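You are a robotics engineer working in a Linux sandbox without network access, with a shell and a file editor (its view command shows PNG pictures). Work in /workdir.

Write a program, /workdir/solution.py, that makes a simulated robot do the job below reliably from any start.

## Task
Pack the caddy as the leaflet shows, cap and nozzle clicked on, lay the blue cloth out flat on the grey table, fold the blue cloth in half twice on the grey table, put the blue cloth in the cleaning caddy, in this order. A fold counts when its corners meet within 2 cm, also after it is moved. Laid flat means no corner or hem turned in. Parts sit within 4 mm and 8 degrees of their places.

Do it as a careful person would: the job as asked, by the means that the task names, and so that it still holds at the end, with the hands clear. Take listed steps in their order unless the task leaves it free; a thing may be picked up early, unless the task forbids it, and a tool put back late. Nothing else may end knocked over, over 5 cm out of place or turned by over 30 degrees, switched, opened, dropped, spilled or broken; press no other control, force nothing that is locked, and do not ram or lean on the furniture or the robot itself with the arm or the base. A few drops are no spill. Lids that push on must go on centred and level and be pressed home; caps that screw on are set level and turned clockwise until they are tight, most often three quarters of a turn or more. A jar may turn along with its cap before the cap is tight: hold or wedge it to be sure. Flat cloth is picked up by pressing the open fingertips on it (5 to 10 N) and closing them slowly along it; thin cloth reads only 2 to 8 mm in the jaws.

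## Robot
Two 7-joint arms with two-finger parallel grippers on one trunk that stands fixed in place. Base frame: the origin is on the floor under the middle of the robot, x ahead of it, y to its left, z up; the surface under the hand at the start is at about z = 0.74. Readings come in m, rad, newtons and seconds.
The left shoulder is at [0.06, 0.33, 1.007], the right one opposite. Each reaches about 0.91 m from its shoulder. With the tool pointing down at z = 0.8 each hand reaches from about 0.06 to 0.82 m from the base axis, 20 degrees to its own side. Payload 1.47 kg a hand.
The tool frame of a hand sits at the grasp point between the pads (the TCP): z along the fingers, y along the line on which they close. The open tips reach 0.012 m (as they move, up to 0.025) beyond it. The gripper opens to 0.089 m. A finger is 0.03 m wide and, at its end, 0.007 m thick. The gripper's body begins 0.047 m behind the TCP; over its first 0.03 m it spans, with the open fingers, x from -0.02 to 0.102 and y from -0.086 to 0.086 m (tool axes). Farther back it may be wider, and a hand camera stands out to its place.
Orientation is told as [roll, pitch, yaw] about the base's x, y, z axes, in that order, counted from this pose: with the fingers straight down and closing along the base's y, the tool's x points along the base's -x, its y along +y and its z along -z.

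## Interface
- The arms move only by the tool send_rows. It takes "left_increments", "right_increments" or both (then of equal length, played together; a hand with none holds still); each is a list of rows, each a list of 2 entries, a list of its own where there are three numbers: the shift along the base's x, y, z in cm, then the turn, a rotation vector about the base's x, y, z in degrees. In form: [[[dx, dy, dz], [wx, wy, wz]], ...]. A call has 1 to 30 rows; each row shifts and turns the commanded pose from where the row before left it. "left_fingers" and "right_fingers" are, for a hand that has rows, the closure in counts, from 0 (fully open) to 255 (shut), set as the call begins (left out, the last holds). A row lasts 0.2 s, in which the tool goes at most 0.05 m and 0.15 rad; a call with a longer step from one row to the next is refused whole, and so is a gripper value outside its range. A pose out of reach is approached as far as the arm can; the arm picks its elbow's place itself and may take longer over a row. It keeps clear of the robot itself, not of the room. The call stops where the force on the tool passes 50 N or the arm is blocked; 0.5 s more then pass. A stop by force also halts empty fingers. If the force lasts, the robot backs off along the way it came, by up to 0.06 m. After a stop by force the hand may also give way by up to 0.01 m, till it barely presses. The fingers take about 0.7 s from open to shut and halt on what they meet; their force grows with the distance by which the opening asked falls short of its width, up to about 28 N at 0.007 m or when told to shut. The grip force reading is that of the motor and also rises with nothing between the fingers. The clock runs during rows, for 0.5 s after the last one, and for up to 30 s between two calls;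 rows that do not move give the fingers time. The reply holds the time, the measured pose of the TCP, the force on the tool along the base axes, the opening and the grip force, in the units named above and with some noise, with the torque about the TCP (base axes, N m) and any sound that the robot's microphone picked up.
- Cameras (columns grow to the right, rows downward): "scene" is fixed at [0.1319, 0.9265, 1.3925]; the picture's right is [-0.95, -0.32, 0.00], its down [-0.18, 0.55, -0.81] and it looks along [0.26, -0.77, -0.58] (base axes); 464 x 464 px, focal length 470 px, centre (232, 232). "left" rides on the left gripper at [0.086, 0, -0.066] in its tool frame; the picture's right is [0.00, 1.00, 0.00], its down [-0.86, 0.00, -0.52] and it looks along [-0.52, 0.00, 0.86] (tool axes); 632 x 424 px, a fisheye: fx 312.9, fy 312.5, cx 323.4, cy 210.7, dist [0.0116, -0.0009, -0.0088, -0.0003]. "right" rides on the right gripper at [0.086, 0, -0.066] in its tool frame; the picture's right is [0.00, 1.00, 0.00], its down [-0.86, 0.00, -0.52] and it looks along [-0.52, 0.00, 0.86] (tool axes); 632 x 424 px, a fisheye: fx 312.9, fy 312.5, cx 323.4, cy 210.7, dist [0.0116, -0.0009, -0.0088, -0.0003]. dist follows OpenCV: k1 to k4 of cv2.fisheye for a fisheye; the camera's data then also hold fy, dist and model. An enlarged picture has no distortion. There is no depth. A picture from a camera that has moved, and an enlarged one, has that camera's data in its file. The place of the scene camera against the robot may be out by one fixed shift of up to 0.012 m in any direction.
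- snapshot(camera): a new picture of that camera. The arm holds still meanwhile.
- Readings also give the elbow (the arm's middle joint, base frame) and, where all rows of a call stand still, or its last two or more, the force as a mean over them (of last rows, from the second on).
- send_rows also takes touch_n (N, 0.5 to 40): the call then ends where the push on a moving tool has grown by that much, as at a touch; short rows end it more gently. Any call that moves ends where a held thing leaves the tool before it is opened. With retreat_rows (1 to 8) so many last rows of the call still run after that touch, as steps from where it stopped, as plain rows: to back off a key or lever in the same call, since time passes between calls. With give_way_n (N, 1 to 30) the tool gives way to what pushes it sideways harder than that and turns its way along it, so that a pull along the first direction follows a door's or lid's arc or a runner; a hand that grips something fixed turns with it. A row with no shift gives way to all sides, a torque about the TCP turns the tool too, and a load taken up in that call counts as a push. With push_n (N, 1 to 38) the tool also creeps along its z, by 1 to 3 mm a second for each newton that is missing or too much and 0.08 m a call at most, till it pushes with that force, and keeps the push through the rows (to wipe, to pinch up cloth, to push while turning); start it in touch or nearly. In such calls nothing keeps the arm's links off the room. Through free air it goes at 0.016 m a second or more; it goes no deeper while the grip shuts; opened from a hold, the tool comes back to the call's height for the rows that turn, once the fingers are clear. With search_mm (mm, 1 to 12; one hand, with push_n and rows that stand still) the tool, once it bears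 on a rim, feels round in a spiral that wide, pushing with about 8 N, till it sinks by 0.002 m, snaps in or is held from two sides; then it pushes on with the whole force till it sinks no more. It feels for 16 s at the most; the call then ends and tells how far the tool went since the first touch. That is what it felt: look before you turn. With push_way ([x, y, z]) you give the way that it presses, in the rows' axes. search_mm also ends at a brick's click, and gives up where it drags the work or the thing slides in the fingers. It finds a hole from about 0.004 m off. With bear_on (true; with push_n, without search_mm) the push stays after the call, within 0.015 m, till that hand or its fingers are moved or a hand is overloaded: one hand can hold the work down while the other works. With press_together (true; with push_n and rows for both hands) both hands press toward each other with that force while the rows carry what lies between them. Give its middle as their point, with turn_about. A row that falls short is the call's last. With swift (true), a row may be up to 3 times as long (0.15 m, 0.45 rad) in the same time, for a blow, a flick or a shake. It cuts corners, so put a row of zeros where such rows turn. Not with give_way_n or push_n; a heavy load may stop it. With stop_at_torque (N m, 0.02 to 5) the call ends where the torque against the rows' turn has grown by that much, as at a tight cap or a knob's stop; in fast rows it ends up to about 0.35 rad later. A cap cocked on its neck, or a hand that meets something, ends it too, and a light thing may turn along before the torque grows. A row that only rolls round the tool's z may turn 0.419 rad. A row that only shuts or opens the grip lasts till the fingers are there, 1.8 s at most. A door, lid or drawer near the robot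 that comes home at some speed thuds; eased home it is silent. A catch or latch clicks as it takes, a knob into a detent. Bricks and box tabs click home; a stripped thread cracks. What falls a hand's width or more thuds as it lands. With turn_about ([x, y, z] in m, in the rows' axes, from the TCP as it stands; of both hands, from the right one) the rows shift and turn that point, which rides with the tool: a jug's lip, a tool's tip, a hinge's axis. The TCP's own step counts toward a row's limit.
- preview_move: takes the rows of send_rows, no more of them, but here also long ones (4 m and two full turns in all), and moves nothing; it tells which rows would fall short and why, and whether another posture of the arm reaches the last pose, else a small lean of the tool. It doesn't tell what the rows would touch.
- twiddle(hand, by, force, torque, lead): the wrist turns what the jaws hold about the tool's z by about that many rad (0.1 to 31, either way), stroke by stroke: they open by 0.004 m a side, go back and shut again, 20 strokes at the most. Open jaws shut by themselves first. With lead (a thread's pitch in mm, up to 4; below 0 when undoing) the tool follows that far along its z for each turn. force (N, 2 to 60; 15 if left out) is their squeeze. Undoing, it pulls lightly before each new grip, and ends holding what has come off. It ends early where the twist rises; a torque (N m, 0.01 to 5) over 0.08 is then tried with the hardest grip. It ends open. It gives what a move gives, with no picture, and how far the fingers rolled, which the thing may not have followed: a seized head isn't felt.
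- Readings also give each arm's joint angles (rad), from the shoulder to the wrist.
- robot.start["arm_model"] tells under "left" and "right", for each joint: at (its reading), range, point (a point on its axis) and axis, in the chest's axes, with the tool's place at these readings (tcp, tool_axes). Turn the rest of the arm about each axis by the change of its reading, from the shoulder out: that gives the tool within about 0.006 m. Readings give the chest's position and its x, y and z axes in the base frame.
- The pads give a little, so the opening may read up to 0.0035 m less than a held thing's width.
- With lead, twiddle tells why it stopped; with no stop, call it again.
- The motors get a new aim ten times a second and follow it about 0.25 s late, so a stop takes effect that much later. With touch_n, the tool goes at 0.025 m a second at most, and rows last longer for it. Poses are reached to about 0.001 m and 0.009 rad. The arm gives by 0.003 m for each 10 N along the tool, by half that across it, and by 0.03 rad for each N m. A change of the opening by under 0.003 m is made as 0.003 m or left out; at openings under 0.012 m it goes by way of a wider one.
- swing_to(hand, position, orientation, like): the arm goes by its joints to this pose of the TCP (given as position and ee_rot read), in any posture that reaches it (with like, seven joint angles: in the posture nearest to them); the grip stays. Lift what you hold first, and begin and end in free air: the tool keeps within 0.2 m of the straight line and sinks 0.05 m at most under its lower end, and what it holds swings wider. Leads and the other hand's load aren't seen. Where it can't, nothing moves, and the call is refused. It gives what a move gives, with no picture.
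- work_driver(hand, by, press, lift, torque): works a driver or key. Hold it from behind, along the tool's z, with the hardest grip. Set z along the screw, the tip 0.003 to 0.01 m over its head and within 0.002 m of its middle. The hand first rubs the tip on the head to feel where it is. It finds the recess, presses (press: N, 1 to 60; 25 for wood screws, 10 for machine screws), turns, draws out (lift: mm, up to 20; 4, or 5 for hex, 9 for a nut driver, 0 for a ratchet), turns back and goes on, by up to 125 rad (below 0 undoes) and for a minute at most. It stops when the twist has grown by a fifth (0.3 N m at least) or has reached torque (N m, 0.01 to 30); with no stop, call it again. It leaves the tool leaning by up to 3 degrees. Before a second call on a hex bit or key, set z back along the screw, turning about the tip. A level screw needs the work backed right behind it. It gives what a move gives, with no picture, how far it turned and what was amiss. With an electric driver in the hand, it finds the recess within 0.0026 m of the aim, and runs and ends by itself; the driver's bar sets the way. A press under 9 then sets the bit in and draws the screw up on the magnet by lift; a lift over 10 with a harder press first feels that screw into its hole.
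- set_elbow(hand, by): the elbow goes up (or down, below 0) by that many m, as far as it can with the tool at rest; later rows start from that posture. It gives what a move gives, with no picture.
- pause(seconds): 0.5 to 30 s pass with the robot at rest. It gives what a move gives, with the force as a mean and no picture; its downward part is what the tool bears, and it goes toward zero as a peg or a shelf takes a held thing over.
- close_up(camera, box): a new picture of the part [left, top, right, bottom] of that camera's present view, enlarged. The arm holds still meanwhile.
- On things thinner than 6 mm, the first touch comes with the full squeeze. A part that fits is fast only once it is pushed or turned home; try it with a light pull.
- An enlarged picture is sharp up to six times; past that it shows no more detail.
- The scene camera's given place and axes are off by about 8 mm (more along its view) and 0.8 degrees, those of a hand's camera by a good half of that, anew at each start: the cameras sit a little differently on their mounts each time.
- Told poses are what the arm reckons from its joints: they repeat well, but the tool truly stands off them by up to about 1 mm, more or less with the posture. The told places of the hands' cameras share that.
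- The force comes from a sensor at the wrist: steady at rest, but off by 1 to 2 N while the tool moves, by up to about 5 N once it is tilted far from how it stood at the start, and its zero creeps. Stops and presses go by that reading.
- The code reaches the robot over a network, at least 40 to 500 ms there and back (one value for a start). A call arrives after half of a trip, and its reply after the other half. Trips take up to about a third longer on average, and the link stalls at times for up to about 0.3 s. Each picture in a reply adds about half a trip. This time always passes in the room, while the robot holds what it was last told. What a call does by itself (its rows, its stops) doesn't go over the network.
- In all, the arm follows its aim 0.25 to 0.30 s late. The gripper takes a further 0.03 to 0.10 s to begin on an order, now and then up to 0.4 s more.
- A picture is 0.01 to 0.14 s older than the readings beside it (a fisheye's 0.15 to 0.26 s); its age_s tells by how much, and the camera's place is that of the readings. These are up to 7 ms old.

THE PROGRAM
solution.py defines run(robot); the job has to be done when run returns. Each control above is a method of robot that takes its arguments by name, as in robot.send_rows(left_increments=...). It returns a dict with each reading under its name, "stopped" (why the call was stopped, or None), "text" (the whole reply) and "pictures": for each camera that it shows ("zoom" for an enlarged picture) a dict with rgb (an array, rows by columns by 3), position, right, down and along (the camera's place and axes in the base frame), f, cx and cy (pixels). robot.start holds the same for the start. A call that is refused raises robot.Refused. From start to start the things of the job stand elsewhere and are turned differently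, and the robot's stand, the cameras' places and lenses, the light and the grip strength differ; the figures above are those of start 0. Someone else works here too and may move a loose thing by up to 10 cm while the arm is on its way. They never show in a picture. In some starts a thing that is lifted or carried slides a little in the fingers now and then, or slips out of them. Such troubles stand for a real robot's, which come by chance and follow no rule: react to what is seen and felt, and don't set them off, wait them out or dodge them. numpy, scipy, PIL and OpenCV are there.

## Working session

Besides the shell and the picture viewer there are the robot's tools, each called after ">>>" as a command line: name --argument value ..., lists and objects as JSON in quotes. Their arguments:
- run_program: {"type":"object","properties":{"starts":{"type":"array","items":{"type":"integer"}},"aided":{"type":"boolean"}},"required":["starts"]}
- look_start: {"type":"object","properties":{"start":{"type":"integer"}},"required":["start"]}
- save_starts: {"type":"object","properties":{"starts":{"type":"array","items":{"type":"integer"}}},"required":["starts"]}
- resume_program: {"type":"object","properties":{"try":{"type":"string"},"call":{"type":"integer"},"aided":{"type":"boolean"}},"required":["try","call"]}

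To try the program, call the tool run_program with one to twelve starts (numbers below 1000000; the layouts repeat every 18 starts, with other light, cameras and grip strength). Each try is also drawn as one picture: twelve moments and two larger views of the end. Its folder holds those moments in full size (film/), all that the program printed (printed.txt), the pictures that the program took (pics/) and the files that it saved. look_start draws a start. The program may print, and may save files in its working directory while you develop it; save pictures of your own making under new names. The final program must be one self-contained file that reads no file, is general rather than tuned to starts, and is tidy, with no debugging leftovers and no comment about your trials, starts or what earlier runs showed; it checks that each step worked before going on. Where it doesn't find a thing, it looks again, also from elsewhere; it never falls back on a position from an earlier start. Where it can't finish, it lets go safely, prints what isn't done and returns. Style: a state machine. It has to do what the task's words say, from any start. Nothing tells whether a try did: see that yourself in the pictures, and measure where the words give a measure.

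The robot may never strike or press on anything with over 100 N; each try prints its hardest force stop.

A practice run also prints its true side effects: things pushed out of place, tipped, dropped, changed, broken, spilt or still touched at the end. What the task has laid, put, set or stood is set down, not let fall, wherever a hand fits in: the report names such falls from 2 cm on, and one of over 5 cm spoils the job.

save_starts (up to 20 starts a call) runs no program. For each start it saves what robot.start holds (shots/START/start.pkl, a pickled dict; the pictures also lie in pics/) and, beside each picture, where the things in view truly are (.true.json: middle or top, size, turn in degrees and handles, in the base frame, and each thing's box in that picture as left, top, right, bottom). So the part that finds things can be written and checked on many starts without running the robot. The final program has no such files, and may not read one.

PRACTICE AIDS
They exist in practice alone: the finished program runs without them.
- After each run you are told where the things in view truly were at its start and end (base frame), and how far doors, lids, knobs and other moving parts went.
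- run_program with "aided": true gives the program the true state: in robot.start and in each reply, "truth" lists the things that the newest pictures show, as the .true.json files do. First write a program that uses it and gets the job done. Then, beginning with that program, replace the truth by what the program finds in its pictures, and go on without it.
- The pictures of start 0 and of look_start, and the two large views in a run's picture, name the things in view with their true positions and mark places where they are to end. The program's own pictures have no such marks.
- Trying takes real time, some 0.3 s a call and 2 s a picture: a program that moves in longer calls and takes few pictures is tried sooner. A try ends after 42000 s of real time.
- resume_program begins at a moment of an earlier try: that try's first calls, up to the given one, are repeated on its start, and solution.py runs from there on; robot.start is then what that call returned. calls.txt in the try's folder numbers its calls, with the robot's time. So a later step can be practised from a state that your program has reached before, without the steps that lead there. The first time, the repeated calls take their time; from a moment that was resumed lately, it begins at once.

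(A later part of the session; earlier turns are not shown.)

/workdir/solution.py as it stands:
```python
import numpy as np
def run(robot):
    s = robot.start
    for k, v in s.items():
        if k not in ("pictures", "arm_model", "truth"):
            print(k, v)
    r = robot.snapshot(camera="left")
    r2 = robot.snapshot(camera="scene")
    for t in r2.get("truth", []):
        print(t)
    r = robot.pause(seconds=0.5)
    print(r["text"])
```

>>> resume_program --try "052_start101" --call 55 --aided true

```text
start 101: the program ran to its end; ended at 118 s after 3 calls; force stops 0; side effects: cc blower is still touched; picture: runs/054_start101/film.png
truly, at the start (base frame, m): cleaning caddy middle [0.45, -0.466, 0.755], turned -26.0 degrees; screen spray middle [0.576, 0.209, 0.758], turned 9.0 degrees; keyboard brush middle [0.425, 0.297, 0.802], turned -81.0 degrees; air blower middle [0.523, 0.431, 0.766], turned 2.0 degrees; spray cap middle [0.256, 0.221, 0.754], turned -57.0 degrees; blower nozzle middle [0.334, 0.277, 0.764], turned 93.0 degrees; blue cloth middle [0.369, -0.01, 0.761], its own corners [[0.395, 0.085, 0.741], [0.307, 0.003, 0.741], [0.332, -0.136, 0.741], [0.456, 0.043, 0.741]], 25% lying open; grey table top [0.595, -0.085, 0.74], turned 90.0 degrees; cleaning caddy top [0.434, -0.498, 0.745], turned -26.0 degrees; parts board middle [0.425, 0.297, 0.753], turned -81.0 degrees; caddy leaflet middle [0.858, -0.063, 0.873], turned -94.0 degrees
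truly, at the end (base frame, m): cleaning caddy middle [0.45, -0.465, 0.755], turned -26.0 degrees; screen spray middle [0.426, -0.322, 0.798], turned 45.0 degrees; keyboard brush middle [0.502, -0.359, 0.802], turned -111.0 degrees; air blower middle [0.526, 0.151, 0.788], turned 38.0 degrees; spray cap middle [0.25, 0.218, 0.754], turned -54.0 degrees; blower nozzle middle [0.336, 0.218, 0.764], turned 60.0 degrees; blue cloth middle [0.369, -0.01, 0.761], its own corners [[0.395, 0.085, 0.741], [0.307, 0.003, 0.741], [0.332, -0.136, 0.741], [0.456, 0.043, 0.741]], 25% lying open; grey table top [0.595, -0.085, 0.74], turned 90.0 degrees; cleaning caddy top [0.434, -0.498, 0.745], turned -26.0 degrees; parts board middle [0.413, 0.164, 0.753], turned -127.0 degrees; caddy leaflet middle [0.858, -0.063, 0.873], turned -94.0 degrees; blue plug middle [0.482, -0.879, 0.746], turned 0.0 degrees
truly, parts that move: cardboard file first side low ear turns from 90 (shut) to 0 (open) degrees: 0 at the start, 0 to 0 on the way, 0 at the end; cardboard file second side low ear turns from 90 (shut) to 0 (open) degrees: 0 at the start, 0 to 0 on the way, 0 at the end; cardboard file low outer wall turns from 90 (shut) to 0 (open) degrees: 0 at the start, 0 to 0 on the way, 0 at the end; cardboard file low wall top turns from 90 (shut) to 0 (open) degrees: -0 at the start, -0 to -0 on the way, -0 at the end; cardboard file low inner wall turns from 90 (shut) to 0 (open) degrees: -0 at the start, -0 to -0 on the way, -0 at the end
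: [0.246, 0.31, 0.03], 'yaw': -26.0, 'tilt': 0, 'foot_top_z': [0.74, 0.77]}
{'name': 'screen spray', 'centre': [0.426, -0.322, 0.798], 'size': [0.037, 0.037, 0.107], 'yaw': 45.0, 'tilt': 0, 'foot_top_z': [0.745, 0.852]}
{'name': 'keyboard brush', 'centre': [0.502, -0.359, 0.802], 'size': [0.024, 0.024, 0.114], 'yaw': -111.0, 'tilt': 0, 'foot_top_z': [0.745, 0.859]}
{'name': 'air blower', 'centre': [0.526, 0.151, 0.788], 'size': [0.051, 0.051, 0.095], 'yaw': 38.0, 'tilt': 3, 'foot_top_z': [0.739, 0.837]}
{'name': 'spray cap', 'centre': [0.25, 0.218, 0.754], 'size': [0.028, 0.028, 0.03], 'yaw': -55.0, 'tilt': 90, 'foot_top_z': [0.737, 0.77]}
{'name': 'blower nozzle', 'centre': [0.336, 0.219, 0.764], 'size': [0.015, 0.015, 0.046], 'yaw': 61.0, 'tilt': 100, 'foot_top_z': [0.75, 0.778]}
{'name': 'blue cloth', 'centre': [0.369, -0.01, 0.761], 'corners': [[0.332, -0.136, 0.741], [0.443, -0.135, 0.757], [0.464, 0.043, 0.745], [0.314, 0.09, 0.741]], 'top_z': 0.811, 'own_corners': [[0.395, 0.085, 0.741], [0.307, 0.003, 0.741], [0.332, -0.136, 0.741], [0.456, 0.043, 0.741]], 'lies_open': 0.25}
{'name': 'grey table', 'top': [0.595, -0.085, 0.74], 'size': [1.19, 0.79], 'yaw': 90.0}
{'name': 'cleaning caddy', 'top': [0.434, -0.498, 0.745], 'size': [0.236, 0.228], 'yaw': -26.0}
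{'name': 'parts board', 'centre': [0.413, 0.164, 0.753], 'size': [0.08, 0.32, 0.027], 'yaw': -127.0, 'tilt': 0, 'foot_top_z': [0.74, 0.767]}
{'name': 'caddy leaflet', 'centre': [0.858, -0.063, 0.873], 'size': [0.42, 0.193, 0.265], 'yaw': -94.0, 'tilt': 0, 'foot_top_z': [0.74, 1.005]}
{'name': 'blue plug', 'centre': [0.482, -0.879, 0.746], 'size': [0.018, 0.012, 0.047], 'yaw': 0.0, 'tilt': 90, 'foot_top_z': [0.74, 0.752]}
time_s: 118.2
left_position: [0.498, 0.1504, 0.8095]
left_ee_rot: [-0.007, 0.009, -3.136]
left_force: [2.1, 8.7, 21.4]
left_mean force: [2.22, 8.97, 21.49]
left_moment: [0.47, -0.39, 0.12]
left_finger_gap: 0.0373
left_grip_force: 26.5
left_joint angles: [0.475, 0.253, -0.084, 2.225, 0.019, 0.658, 0.386]
left_elbow: [0.172, 0.277, 1.2779]
right_position: [0.25, -0.6398, 1.0199]
right_ee_rot: [0.0, 0.0, 2.541]
right_force: [0.0, 0.0, -0.1]
right_mean force: [0.0, -0.02, -0.1]
right_moment: [0.0, 0.01, 0.0]
right_finger_gap: 0.0887
right_grip_force: 0.0
right_joint angles: [-0.543, -0.424, -0.405, 2.265, -0.169, 1.274, -0.264]
right_elbow: [-0.016, -0.3081, 1.2939]
chest position: [-0.0002, 0.0002, 1.0071]
chest axes: [[1.0, 0.0, 0.0003], [0.0, 1.0, -0.0001], [-0.0003, 0.0001, 1.0]]
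```

```bash
cd /workdir && head -30 runs/054_start101/printed.txt | cut -c1-400; ls runs/054_start101/pics runs/054_start101/film; cat runs/053_start101/log.txt | head -120 | cut -c1-260
```

```text
stopped None
text time_s: 116.5
left_position: [0.4986, 0.1511, 0.8093]
left_ee_rot: [-0.007, 0.01, -3.136]
left_force: [2.8, 9.3, 21.7]
left_moment: [0.5, -0.42, 0.12]
left_finger_gap: 0.0373
left_grip_force: 27.5
left_joint angles: [0.475, 0.253, -0.084, 2.225, 0.017, 0.656, 0.384]
left_elbow: [0.172, 0.277, 1.2779]
right_position: [0.2501, -0.6397, 1.0199]
right_ee_rot: [0.0, 0.0, 2.541]
right_force: [0.0, -0.1, -0.2]
right_moment: [0.01, 0.01, 0.0]
right_finger_gap: 0.0887
right_grip_force: 0.1
right_joint angles: [-0.543, -0.424, -0.405, 2.265, -0.169, 1.274, -0.264]
right_elbow: [-0.016, -0.3081, 1.2939]
left joints allow a turn about the tool's z of: [4.189, -3.316]
chest position: [-0.0002, 0.0002, 1.0071]
chest axes: [[1.0, 0.0, 0.0003], [0.0, 1.0, -0.0001], [-0.0003, 0.0001, 1.0]]
time_s 116.5
left_position [0.4986, 0.1511, 0.8093]
left_ee_rot [-0.007, 0.01, -3.136]
left_force [2.8, 9.3, 21.7]
left_moment [0.5, -0.42, 0.12]
left_finger_gap 0.0373
left_grip_force 27.5
left_joint angles [0.475, 0.253, -0.084, 2.225, 0.017, 0.656, 0.384]
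left_elbow [0.172, 0.277, 1.2779]
runs/054_start101/film:
00_0s.png
01_11s.png
02_23s.png
03_36s.png
04_49s.png
05_64s.png
06_70s.png
07_81s.png
08_94s.png
09_108s.png
10_116s.png
11_118s.png

runs/054_start101/pics:
074_left.json
074_left.png
075_scene.json
075_scene.png
#0 t=0.0 real=0 LOOK_ROUND  | l [0.4601 0.0487 1.0163] gap 88.7
      calib left [ 6.7 -1.2 -1.2] [-0.19  0.01 -0.05] met 0.77 [114.626  114.2002  97.4756]
      calib right [-1.9 -2.6  7.7] [-0.4  -0.04  0.05] met 0.90 [163.0476 163.3294 139.3379]
      slab tan True [ 0.4509 -0.4632  0.7688] 333 0.99
      slab wood True [0.4261 0.297  0.758 ] 280 1.00
      parts nozzle s0.50 [0.5222 0.3699 0.7639] t100.0 ERR[188.2  92.9  -0.1] T100 | brush s0.48 [0.4261 0.297  0.802 ] t0.0 ERR[1.1 0.  0. ] T0 | cap s0.73 [0.2585 0.2208 0.7538] t90.0 ERR[ 2.5 -0.2 -0.2] T90 | blower s0.86 [0.5236 0.4302 0.766 ] t82.6 ERR[ 0
      parts nozzle s0.64 [0.5754 0.2688 0.7459] t100.0 ERR[241.4  -8.2 -18.1] T100 | brush s0.48 [0.4261 0.297  0.802 ] t0.0 ERR[1.1 0.  0. ] T0 | cap s0.84 [0.2562 0.2205 0.7539] t90.0 ERR[ 0.2 -0.5 -0.1] T90 | blower s0.87 [0.523 0.432 0.766] t82.6 ERR[ 0.  
#10 t=10.8 real=26 NEXT_PART  | l [0.3801 0.33   1.0587] gap 88.7
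#10 t=10.8 real=26 REACH_FOR_PART spray | l [0.3801 0.33   1.0587] gap 88.7
      plan left g70/52 0.91: az285 ln-20 c0.07 o56 > az270 ln70 c0.46 o56 FINAL
      see spray s0.65 [0.5753 0.2096 0.7583] t90.0 ERR[-0.7  0.6  0.3] T90
      plan left g70/52 0.77: az279 ln-20 c0.07 o56 > az270 ln70 c0.46 o56 FINAL
#13 t=25.7 real=38 GRASP_PART spray | l [0.5859 0.1851 0.8327] gap 88.7
#16 t=31.4 real=43 CARRY_PART spray | l [0.5758 0.207  0.7711] gap 35.6
      seat True caddy s1.00 hole ERR[ 0.4  1.  -0.1]
      change_posture left [ 0.4258 -0.2477  1.0198] [ 0.838  0.318  0.044  1.85   1.759  0.648 -2.098]
#21 t=42.0 real=59 AIM_PART spray | l [ 0.4257 -0.2473  0.8681] gap 35.6
      held nominal spray s1.00 [ 0.4257 -0.2601  0.8654] t0.0 ERR[ 0.7  0.9 -0.6] T0 | fit spray s0.88 [ 0.4257 -0.2608  0.8653] t0.2 ERR[ 0.7  0.2 -0.7] T0 d_tool [ 0.1 -0.   0.7] dang 0.2
#22 t=42.0 real=60 SEAT_PART spray | l [ 0.4257 -0.2473  0.8681] gap 35.6
   #24 send_rows STOP stopped in row 10 (left hand): the force on the tool changed by as much as was asked; the commanded pose now l
      down -0.4 F [-0.5 -0.3  1. ]
#26 t=50.6 real=70 CHECK_SEAT spray | l [ 0.4256 -0.2466  0.8337] gap 56.9
      seated True spray s0.77 [ 0.4259 -0.3229  0.7977] t0.1 ERR[-0.1 -0.9 -0.3] T0 off [ 0.6  0.  -0.8]
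#28 t=51.9 real=72 NOTE_PACKED spray | l [ 0.4257 -0.2469  0.8337] gap 88.7
#28 t=51.9 real=72 NEXT_PART spray | l [ 0.4257 -0.2469  0.8337] gap 88.7
#28 t=51.9 real=72 FIND_PART brush | l [ 0.4257 -0.2469  0.8337] gap 88.7
      slab wood True [0.4262 0.297  0.758 ] 99 1.00
      parts nozzle s0.47 [0.3295 0.2726 0.7809] t0.0 ERR[-4.5 -4.4 16.9] T100 | brush s0.48 [0.4262 0.297  0.802 ] t0.0 ERR[1.2 0.  0. ] T0 | cap s0.84 [0.2561 0.2208 0.7538] t90.0 ERR[ 0.1 -0.2 -0.2] T90 | blower s0.88 [0.5231 0.4321 0.766 ] t82.6 ERR[ 0.1  1
#30 t=57.7 real=80 REACH_FOR_PART brush | l [0.3801 0.3305 1.059 ] gap 88.7
      plan right g38/54 0.74: az120 ln38 c0.13 o36 > az89 ln38 c0.13 o36 FINAL
      change_posture right [0.4495 0.2556 1.0184] [ 0.768  0.684  0.045  1.087  0.646  1.243 -1.468]
      see brush s0.97 [0.4265 0.2966 0.802 ] t0.0 ERR[ 1.5 -0.4  0. ] T0
      plan right g38/54 0.44: az120 ln38 c0.13 o36 > az89 ln38 c0.13 o36 FINAL
#34 t=69.6 real=92 GRASP_PART brush | r [0.4521 0.254  0.8631] gap 88.7
#37 t=75.2 real=96 CARRY_PART brush | r [0.4298 0.2891 0.8106] gap 16.7
#38 t=81.3 real=105 AIM_PART brush | r [ 0.5019 -0.4088  0.9061] gap 16.7
      held nominal brush s1.00 [ 0.5019 -0.4007  0.8975] t0.2 ERR[ 0.9 -0.7 -0.5] T0 | fit brush s0.00 [ 0.5019 -0.4007  0.8975] t0.2 ERR[ 0.9 -0.7 -0.5] T0 d_tool [0. 0. 0.] dang 0.0
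      seat True caddy s0.98 hole ERR[ 1.1 -0.2 -0.1]
#39 t=81.3 real=106 SEAT_PART brush | r [ 0.5019 -0.4088  0.9061] gap 16.7
   #41 send_rows STOP stopped in row 11 (right hand): the force on the tool changed by as much as was asked; the commanded pose now 
      down -0.5 F [ 0.4 -0.4  0.8]
#43 t=89.8 real=118 CHECK_SEAT brush | r [ 0.5032 -0.4089  0.8719] gap 36.0
      seated True brush s0.94 [ 0.5027 -0.3593  0.8025] t0.1 ERR[ 1.7 -0.3  0.5] T0 off [-0.4  1.   0.5]
#45 t=91.6 real=121 NOTE_PACKED brush | r [ 0.5032 -0.4085  0.8709] gap 88.7
#45 t=91.6 real=121 NEXT_PART brush | r [ 0.5032 -0.4085  0.8709] gap 88.7
#45 t=91.6 real=121 FIND_PART blower | r [ 0.5032 -0.4085  0.8709] gap 88.7
      slab wood True [0.4263 0.2976 0.758 ] 99 0.98
      parts nozzle s0.50 [0.5319 0.363  0.7459] t100.0 ERR[197.9  86.  -18.1] T100 | cap s0.84 [0.2561 0.2208 0.7538] t90.0 ERR[ 0.1 -0.2 -0.2] T90 | blower s0.89 [0.5241 0.4323 0.766 ] t82.6 ERR[ 1.1  1.3 -0. ] T83
#47 t=94.6 real=125 REACH_FOR_PART blower | r [ 0.5032 -0.4086  0.8709] gap 88.7
      plan left g-82/50 1.41: az285 ln0 c0.00 o70 > az360 ln0 c0.00 o70 @0.50,0.15
      see blower s0.79 [0.5223 0.431  0.766 ] t82.6 ERR[-0.7 -0.  -0. ] T83
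      plan left g-82/50 1.34: az279 ln0 c0.00 o70 > az360 ln0 c0.00 o70 @0.50,0.15
#50 t=106.1 real=136 GRASP_PART blower | l [0.5244 0.4349 0.8372] gap 88.7
#53 t=112.6 real=141 CARRY_PART blower | l [0.5223 0.4329 0.7723] gap 42.8
   #54 send_rows STOP stopped in row 15 (left hand): the held thing left the tool; the commanded pose is now the measured one
      NOT ARRIVED left [ 0.4  0.1 -0.6] q [ 0.468  0.264 -0.077  2.236  0.038  0.635  0.365] want [ 0.3923  0.2645  0.0002  2.2324 -0.0011  0.6432  0.3928]
#54 t=116.5 real=145 PART_DROPPED blower | l [0.496  0.1501 0.8017] gap 0.0
#54 t=116.5 real=145 FIND_PART blower | l [0.496  0.1501 0.8017] gap 0.0
      slab wood True [0.4261 0.2961 0.758 ] 279 0.90
      parts nozzle s0.50 [0.5319 0.363  0.7459] t100.0 ERR[197.9  86.  -18.1] T100 | cap s0.58 [0.2567 0.2224 0.7539] t90.0 ERR[ 0.7  1.4 -0.1] T90 | blower s0.88 [0.6164 0.1846 0.766 ] t82.6 ERR[ 3.4  1.6 -0. ] T83
#56 t=119.3 real=149 REACH_FOR_PART blower | l [0.5405 0.2    1.0593] gap 88.7
      plan left g65/50 1.38: az29 ln-17 c0.06 o70 > az240 ln65 c0.28 o70 @0.52,-0.21
      see blower s0.73 [0.6135 0.1831 0.7659] t82.5 ERR[ 0.5  0.1 -0.1] T83
      plan left g65/50 1.27: az32 ln-17 c0.06 o70 > az240 ln65 c0.28 o70 @0.52,-0.21
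#58 t=124.7 real=156 GRASP_PART blower | l [0.6373 0.1972 0.8351] gap 88.7
#61 t=131.2 real=163 CARRY_PART blower | l [0.6184 0.1857 0.7741] gap 42.8
   #62 send_rows STOP stopped in row 13 (left hand): the held thing left the tool; the commanded pose is now the measured one
      NOT ARRIVED left [ 67.  196.8 -20.5] q [ 0.12   0.871  0.349  1.374  0.407  1.129 -0.497] want [ 0.5649  1.042   0.0001  1.1717  1.2355  1.284  -2.1557]
#62 t=134.3 real=168 PART_DROPPED blower | l [ 0.5857 -0.0042  0.8035] gap 0.0
#62 t=134.3 real=168 FIND_PART blower | l [ 0.5857 -0.0042  0.8035] gap 0.0
      slab tan True [ 0.4491 -0.4619  0.769 ] 333 0.85
      parts nozzle s0.49 [0.2405 0.6265 0.7459] t100.0 ERR[-93.5 349.5 -18.1] T100 | cap s0.58 [0.2567 0.2224 0.7539] t90.0 ERR[ 0.7  1.4 -0.1] T90 | blower s0.91 [ 0.4819 -0.1318  0.766 ] t82.6 ERR[ 1.9  2.2 -0. ] T83
#65 t=146.0 real=185 REACH_FOR_PART blower | l [0.25   0.6397 1.0194] gap 88.7
      plan right g65/50 1.54: az283 ln-17 c0.78 o70 > az75 ln65 c0.37 o70 FINAL
      see blower s0.85 [ 0.4809 -0.1339  0.766 ] t82.7 ERR[0.9 0.1 0. ] T83
      plan right g65/50 1.95: az280 ln-17 c1.28 o59 > az75 ln65 c0.37 o70 FINAL
#67 t=155.8 real=195 GRASP_PART blower | r [ 0.5062 -0.1521  0.8366] gap 88.7
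#70 t=162.3 real=202 CARRY_PART blower | r [ 0.485  -0.1397  0.7781] gap 43.2
      seat True caddy s0.98 hole ERR[ 1.1 -2.  -0. ]
#73 t=171.1 real=217 AIM_PART blower | r [ 0.5612 -0.4662  0.8728] gap 43.2
      held nominal blower s1.00 [ 0.5641 -0.4551  0.8648] t0.1 ERR[ 0.1 -0.1  0.8] T1 | fit blower s0.35 [ 0.564  -0.4555  0.8636] t0.2 ERR[ 0.  -0.5 -0.4] T1 d_tool [-1.3 -0.   0.1] dang 0.1
#74 t=171.1 real=218 SEAT_PART blower | r [ 0.5612 -0.4662  0.8728] gap 43.2
   #76 send_rows STOP stopped in row 10 (right hand): the force on the tool changed by as much as was asked; the commanded pose now 
      down 0.2 F [0.6 0.  0.2]
#78 t=179.3 real=229 CHECK_SEAT blower | r [ 0.5609 -0.4661  0.8382] gap 70.4
      seated True blower s0.99 [ 0.5792 -0.3989  0.7916] t0.3 ERR[ 1.2 -0.9 -0.4] T0 off [ 0.3 -0.7 -0.9]
#80 t=180.4 real=231 NOTE_PACKED blower | r [ 0.561  -0.4661  0.8382] gap 88.4
#80 t=180.4 real=231 NEXT_PART blower | r [ 0.561  -0.4661  0.8382] gap 88.4
#80 t=180.4 real=231 FIND_PART cap | r [ 0.561  -0.4661  0.8382] gap 88.4
      slab wood True [0.4256 0.2969 0.758 ] 100 0.90
      parts nozzle s0.46 [0.3304 0.2726 0.7809] t0.0 ERR[-3.6 -4.4 16.9] T100 | cap s0.84 [0.2567 0.2208 0.7539] t90.0 ERR[ 0.7 -0.2 -0.1] T90
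#82 t=184.3 real=236 REACH_FOR_PART cap | r [ 0.561  -0.4661  0.8381] gap 88.4
      plan left g90/17 2.21: az209 ln0 c0.87 o47 > az240 ln0 c0.00 o47 @0.57,0.06
      see cap s0.94 [0.2556 0.2217 0.7538] t90.0 ERR[-0.4  0.7 -0.2] T90
      plan left g90/17 2.09: az212 ln0 c0.88 o47 > az240 ln0 c0.00 o47 @0.57,0.06
#85 t=199.4 real=253 GRASP_PART cap | l [0.2547 0.2198 0.8336] gap 88.7
#88 t=206.3 real=260 CARRY_PART cap | l [0.2541 0.2207 0.7681] gap 27.2
#89 t=210.0 real=266 SET_PART_DOWN cap | l [0.5688 0.0609 0.7984] gap 27.2
   #91 send_rows STOP stopped in row 5 (left hand): the force on the tool changed by as much as was asked; the commanded pose now li
      down -0.1 F [-0.3  0.4  0.5]
#93 t=216.3 real=275 REACH_FOR_PART cap | l [0.5691 0.0612 0.8424] gap 47.5
      plan left g75/19 0.53: az240 ln-15 c0.05 o47 > az255 ln75 c0.26 o47 FINAL
      see cap s0.89 [0.5702 0.0626 0.7538] t90.0 ERR[-0.8  0.6 -0.2] T90
      plan left g75/19 0.52: az240 ln-14 c0.05 o47 > az255 ln75 c0.26 o47 FINAL
#95 t=218.1 real=278 GRASP_PART cap | l [0.5576 0.04   0.8336] gap 88.4
#98 t=223.9 real=284 CARRY_PART cap | l [0.5658 0.0547 0.7696] gap 27.5
      seat True caddy s0.97 base spray s1.00 [ 0.4257 -0.3207  0.7976] t0.1 ERR[-0.3  0.3 -0.4] T0
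#101 t=231.5 real=298 AIM_PART cap | l [ 0.4461 -0.2449  0.9117] gap 27.2
      held nominal cap s1.00 [ 0.4421 -0.2601  0.9026] t0.4 ERR[ 0.1 -2.1 -0.4] T2 | fit cap s0.45 [ 0.4422 -0.2595  0.9025] t0.4 ERR[ 0.2 -1.5 -0.5] T2 d_tool [-0.3 -0.  -0.6] dang 0.1
#102 t=231.5 real=299 SEAT_PART cap | l [ 0.4461 -0.2449  0.9117] gap 27.2
   #104 send_rows STOP stopped in row 10 (left hand): the force on the tool changed by as much as was asked; the commanded pose now l
      down 2.2 F [-0.3 -0.5  0.9]
   #105 send_rows TEXT heard: snap
      press 37 {} z 0.8486 F [-3.4  6.6 30.3] gap 27.2 True [0.426, -0.324, 0.843]
      press 2 {} z 0.8487 F [ 0.  -2.8  9.4] gap 27.2 True [0.425, -0.324, 0.843]
#108 t=243.1 real=319 CHECK_SEAT cap | l [ 0.445  -0.2453  0.8655] gap 47.5
      seated True cap s0.53 [ 0.4257 -0.3231  0.8427] t0.1 ERR[-0.3 -1.1 -0.3] T0 off [ 0.4 -0.6  0.6]
#110 t=244.4 real=322 NOTE_PACKED cap | l [ 0.4457 -0.2449  0.8648] gap 88.7
#110 t=244.4 real=322 NEXT_PART cap | l [ 0.4457 -0.2449  0.8648] gap 88.7
#110 t=244.4 real=322 FIND_PART nozzle | l [ 0.4457 -0.2449  0.8648] gap 88.7
```

View /workdir/runs/054_start101/film.png

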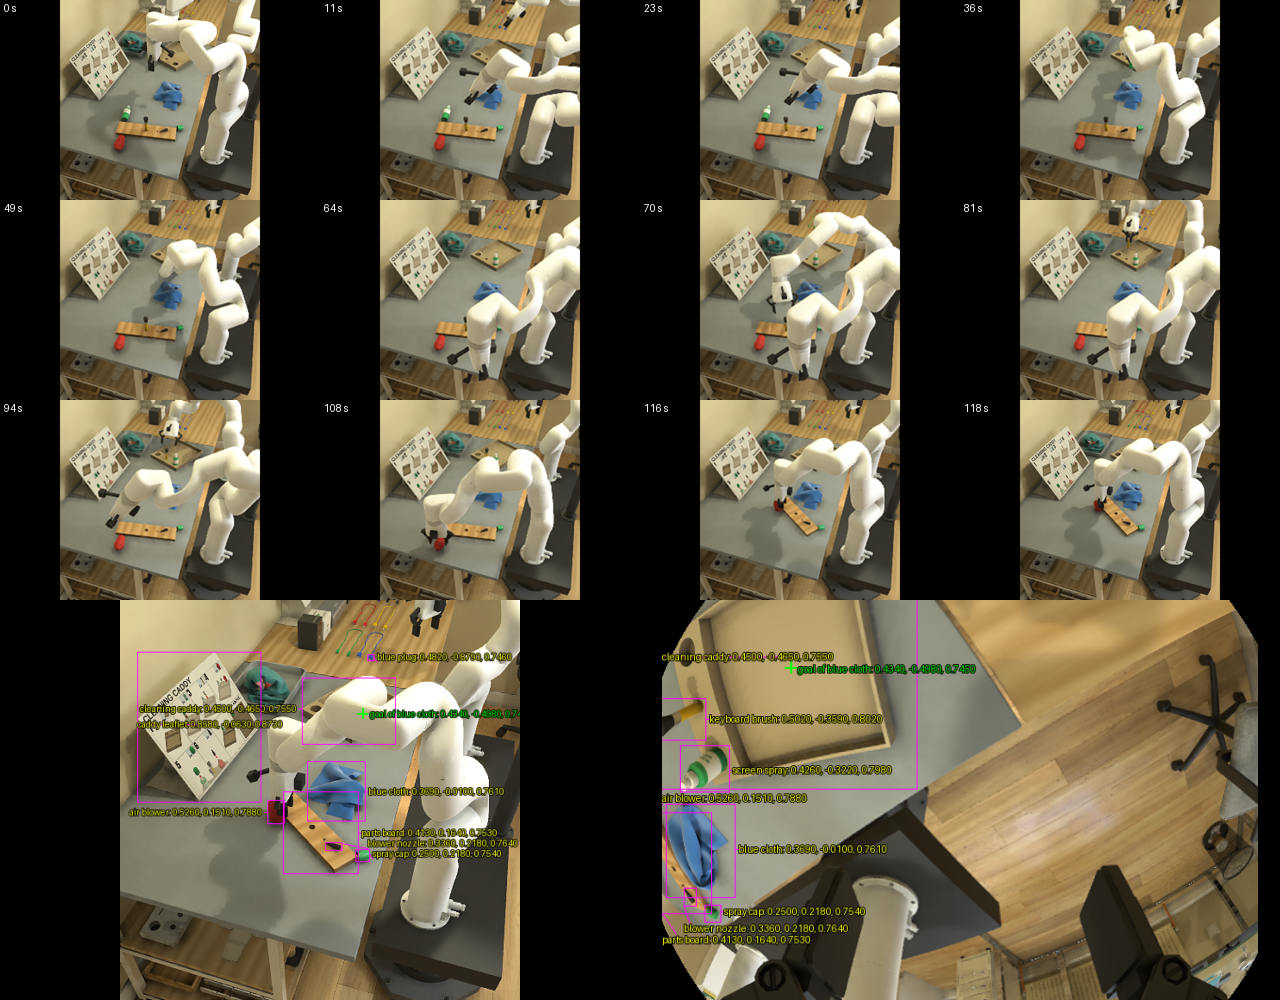

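```bash
cd /workdir && cp v/sol_052.py solution.py && ls runs | sed 's/_start.*//' | uniq -c | tr '\n' ' '; echo; grep -h "held nominal" runs/04[5-9]*/log.txt | python3 -c "
import sys,re
import numpy as np
rows=[]
for l in sys.stdin:
    m=re.search(r'nominal (\w+) .*?ERR\[([^\]]*)\] T(\d+) \| fit \w+ s([\d.]+).*?ERR\[([^\]]*)\]',l)
    if m:
        e=np.array(m.group(2).split(),float); f=np.array(m.group(5).split(),float)
        rows.append((np.linalg.norm(e),m.group(1),e,int(m.group(3)),float(m.group(4)),f))
rows.sort(key=lambda r:-r[0])
print(len(rows))
for r in rows[:25]: print('%.1f'%r[0],*r[1:])
"; grep -c "left the tool" runs/04[5-9]*/log.txt | grep -v ":0"; cat exp/c1.py | head -150
```

```text
      1 003       1 005       4 006      12 007      12 008       1 009      12 010      12 011      12 012      12 013       1 014       1 015      12 016       1 017       1 018      12 019      12 020       3 021      12 022      12 023       2 024      12 025       1 026       1 027       1 028       1 029      12 030       1 031       1 032       1 033      12 034       1 035       1 036       1 037       1 038       1 039       1 040       1 041       1 042       1 043       1 044      12 045       1 046      12 047      12 048      12 049       1 050       6 051      12 052       1 053       1 054 
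246
12.9 brush [-1.7  8.8  9.3] 31 0.04 [-1.7  8.9  9.3]
12.0 brush [2.7 8.1 8.5] 21 0.0 [2.7 8.1 8.5]
10.8 brush [5.4 6.3 6.9] 13 0.01 [5.5 6.4 6.9]
10.5 brush [ -1.8 -10.3  -0.8] 11 0.0 [ -1.8 -10.3  -0.8]
10.5 brush [-5.  -9.  -1.9] 11 0.0 [-5.  -9.  -1.9]
10.3 brush [2.3 7.8 6.3] 13 0.0 [2.3 7.9 6.3]
9.7 brush [-4.4 -8.6 -0.8] 11 0.33 [-4.1 -8.2 -0.5]
9.1 brush [-1.9 -8.8 -1.3] 11 0.17 [-1.9 -8.8 -1.3]
9.0 brush [-6.3 -6.1 -1.9] 11 0.25 [-6.4 -6.2 -1.8]
8.8 brush [-2.4 -8.4 -1.3] 11 0.0 [-2.4 -8.4 -1.3]
8.1 brush [ 3.9  7.  -1.4] 11 0.15 [ 3.5  6.5 -1. ]
7.3 cap [-0.4  6.9  2.4] 179 0.0 [-0.4  6.9  2.4]
7.2 brush [-4.8 -5.2 -1.3] 21 0.09 [-4.7 -5.1 -1.4]
7.0 spray [0.6 1.1 6.9] 1 0.34 [0.3 0.6 6.9]
6.6 spray [ 1.8 -0.8  6.3] 0 0.22 [ 2.5 -1.   5.9]
6.3 cap [2.2 5.8 0.9] 6 0.01 [2.2 5.8 0.9]
5.7 cap [ 1.3 -3.8 -4.1] 4 0.39 [ 0.9 -2.6 -4.6]
5.6 blower [0.5 0.7 5.5] 0 0.16 [0.5 0.2 5.5]
5.4 spray [1.7 2.8 4.3] 0 0.37 [0.8 1.2 4.6]
5.3 spray [-0.6 -1.5  5. ] 0 0.28 [-0.9 -2.7  4.4]
5.2 spray [0.7 4.  3.3] 1 0.06 [0.7 3.8 3.5]
5.0 spray [ 0.9 -0.1  4.9] 0 0.23 [ 1.9 -0.1  4.5]
4.9 cap [-0.4  3.3  3.6] 177 0.0 [-0.4  3.3  3.6]
4.8 blower [0.4 0.8 4.7] 0 0.12 [0.4 0.3 4.7]
4.5 brush [ 0.2 -0.8  4.4] 1 0.0 [ 0.2 -0.8  4.4]
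runs/045_start39/log.txt:1
runs/045_start40/log.txt:1
runs/045_start44/log.txt:1
runs/045_start51/log.txt:1
runs/047_start62/log.txt:1
def ti(v): return np.round(1000*np.asarray(v)).astype(int)
def CT():
    t=truth('blue cloth'); return (np.array(t['own_corners']),t) if t else (None,None)
def cloth_line():
    C,t=CT()
    if C is None: return ''
    d=lambda i,j:np.linalg.norm(C[i]-C[j]); sp=max(d(i,j) for i in range(4) for j in range(4))
    s='open %.2f top %d '%(t['lies_open'],1000*(t['top_z']-.74))
    if sp<.1: m=at_height(C.mean(0),C[:,2].min()); return s+'SPREAD xy %d 3d %d %s at %s'%(1000*max(np.linalg.norm((p-q)[:2]) for p in C for q in C),1000*sp,ti(C-m).tolist(),ti(m))
    for a,b,c,e in((0,3,1,2),(0,1,3,2)):
        if d(a,b)+d(c,e)<.15: return s+'MISS %d %d %s %s'%(1000*d(a,b),1000*d(c,e),ti(C[b]-C[a]),ti(C[e]-C[c]))
    return s+'C %s'%ti(C-[0,0,.74]).tolist()
def cerr(c):
    C,t=CT()
    if c is None: return 'None'
    if C is None: return '?'
    e=np.linalg.norm((C-c.point)[:,:2],axis=1); return ('C%d%s'%(e.argmin(),ti(c.point-C[e.argmin()])[:2]) if e.min()<.025 else '--')+' s%.2f'%c.score
def _quad(s,q,*a): say('      quad',None if q is None else 'len %s dents %s tips %s %s'%(ti(q.lengths),ti(q.dents),ti(np.linalg.norm(q.tips-q.points,axis=1)),[cerr(Corner(p,0,0))[:-6] for p in q.points]),'#%d'%_N[0])
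wrap(Folder,'look_at_folded',_quad)
wrap(Folder,'holds_cloth',lambda s,r,hs:say('      holds',[(h[0],round(1000*s.body.gap(h),1),round(float(s.body.at(h)[2]),4)) for h in hs]))
wrap(ClothPlanner,'strip_place',lambda s,r,*a:say('      strip',r.middle-.087*r.out,'turn %d'%np.degrees(azimuth_of(-r.out))))
wrap(ClothPlanner,'stowing',lambda s,r,*a:say('      stow way %d own %s cam %d ease %.2f'%(np.degrees(azimuth_of(r[1])),np.sign(s.room.slabs[CADDY].own(s.room.slabs[CADDY].centre+r[1]))[:2],np.degrees(azimuth_of(r[0][0][1][:,0])),s.ease([{'right':r[0]}],.04)[0])))
CLOTHLIM=[4,260]
def drive2(job,state,stop=None):
    try:
        while state and state.__name__!=stop:
            b=job.body; n=state.__name__
            if n=='after_packing': job.t0=b.reading['time_s']
            if hasattr(job,'t0'):
                say('#%d t=%.0f real=%.0f %s'%(_N[0],b.reading['time_s'],time.time()-_T0,n.upper()),'gaps %.1f %.1f apart %d'%(1000*b.gap('left'),1000*b.gap('right'),1000*np.linalg.norm(b.at('left')-b.at('right'))),cloth_line())
                if b.reading['time_s']-job.t0>CLOTHLIM[1] or job.attempts['find two corners of the cloth']>CLOTHLIM[0]: raise GiveUp('dev limit')
            else:
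                h=job.trip.hand if job.trip else 'left'
                say('#%d t=%.1f real=%.0f %s %s | %s %s gap %.1f'%(_N[0],b.reading['time_s'],time.time()-_T0,n.upper(),getattr(job.part,'name',''),h[0],b.at(h),1000*b.gap(h)))
                if b.reading['time_s']>LIMIT[0] or sum(job.attempts.values())>LIMIT[1] or any(v>LIMIT[2] for k,v in job.attempts.items() if k.startswith('find')):
                    say('GIVEUP dev limit',dict(job.attempts)); print('RIGID LIMIT',job.part.name)
                    if job.held is not None: raise GiveUp('holding')
                    state=job.after_packing; continue
            try: state=state()
            except GiveUp as e:
                if hasattr(job,'t0'): raise
                say('GIVEUP',e); print('GIVEUP',e); state=job.after_packing
    except GiveUp as e: say('GIVEUP',e); print('GIVEUP',e)
    finally: pickle.dump(_VIEWS,open('views.pkl','wb'))
    print(len(job.room.packed),'packed',job.steps_done,'done t=%.0f'%job.body.reading['time_s'],cloth_line()[:60])
class ClothOnly(Folder):
    def next_part(self): return self.after_packing
wrap(Outline,'square_corner',lambda s,r,*a:say('      square',cerr(r),'blunt %d'%(1000*s.distance_to(r.point)) if r else '',cloth_line()[14:],'#%d'%_N[0]))
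wrap(Worker,'confirm_slab',lambda s,r,sl,*a:hasattr(s,'t0') and say('      confirm',r,'%.2f'%s.room.slabs[sl].score,s.room.slabs[sl].centre,(truth('cleaning caddy') or {}).get('centre')))
def rep(j,tag): say('      REP',tag,'gap %.1f z %.3f'%(1000*j.body.gap('right'),j.body.at('right')[2]),cloth_line())
wrap(Folder,'see_pinch',lambda s,r,h,*a:say('      pinch',h,cerr(r),'#%d'%_N[0]))
def _ch(s,r,pl,o):
    al=sorted([*s.whole_hems(o),*s.part_hems(o)],key=lambda h:-h[0])
    say('      choose',r.__name__,[(h[0],cerr(p),'' if p.at_corner else 'P') for h,p in s.pinches.items()],*(['out %d'%np.degrees(azimuth_of(s.hem.out)),ti(s.hem.middle)[:2]] if s.hem else []),'#%d'%_N[0],'top',*['%.2f/%d %s %s;'%(m,w,cerr(p['left'])[:2],cerr(p['right'])[:2]) for m,w,p,_ in al[:3]])
wrap(Folder,'choose_hem',_ch)
wrap(Folder,'see_overhang',lambda s,r,e:say('      overhang',None if r is None else ti(r)[:2],'expected',ti(e)[:2],'tip',ti(s.body.at('right')-under_edge(.194,0,.7205)[0]),'C',ti(CT()[0]).tolist() if CT()[0] is not None else '','#%d'%_N[0]))
```

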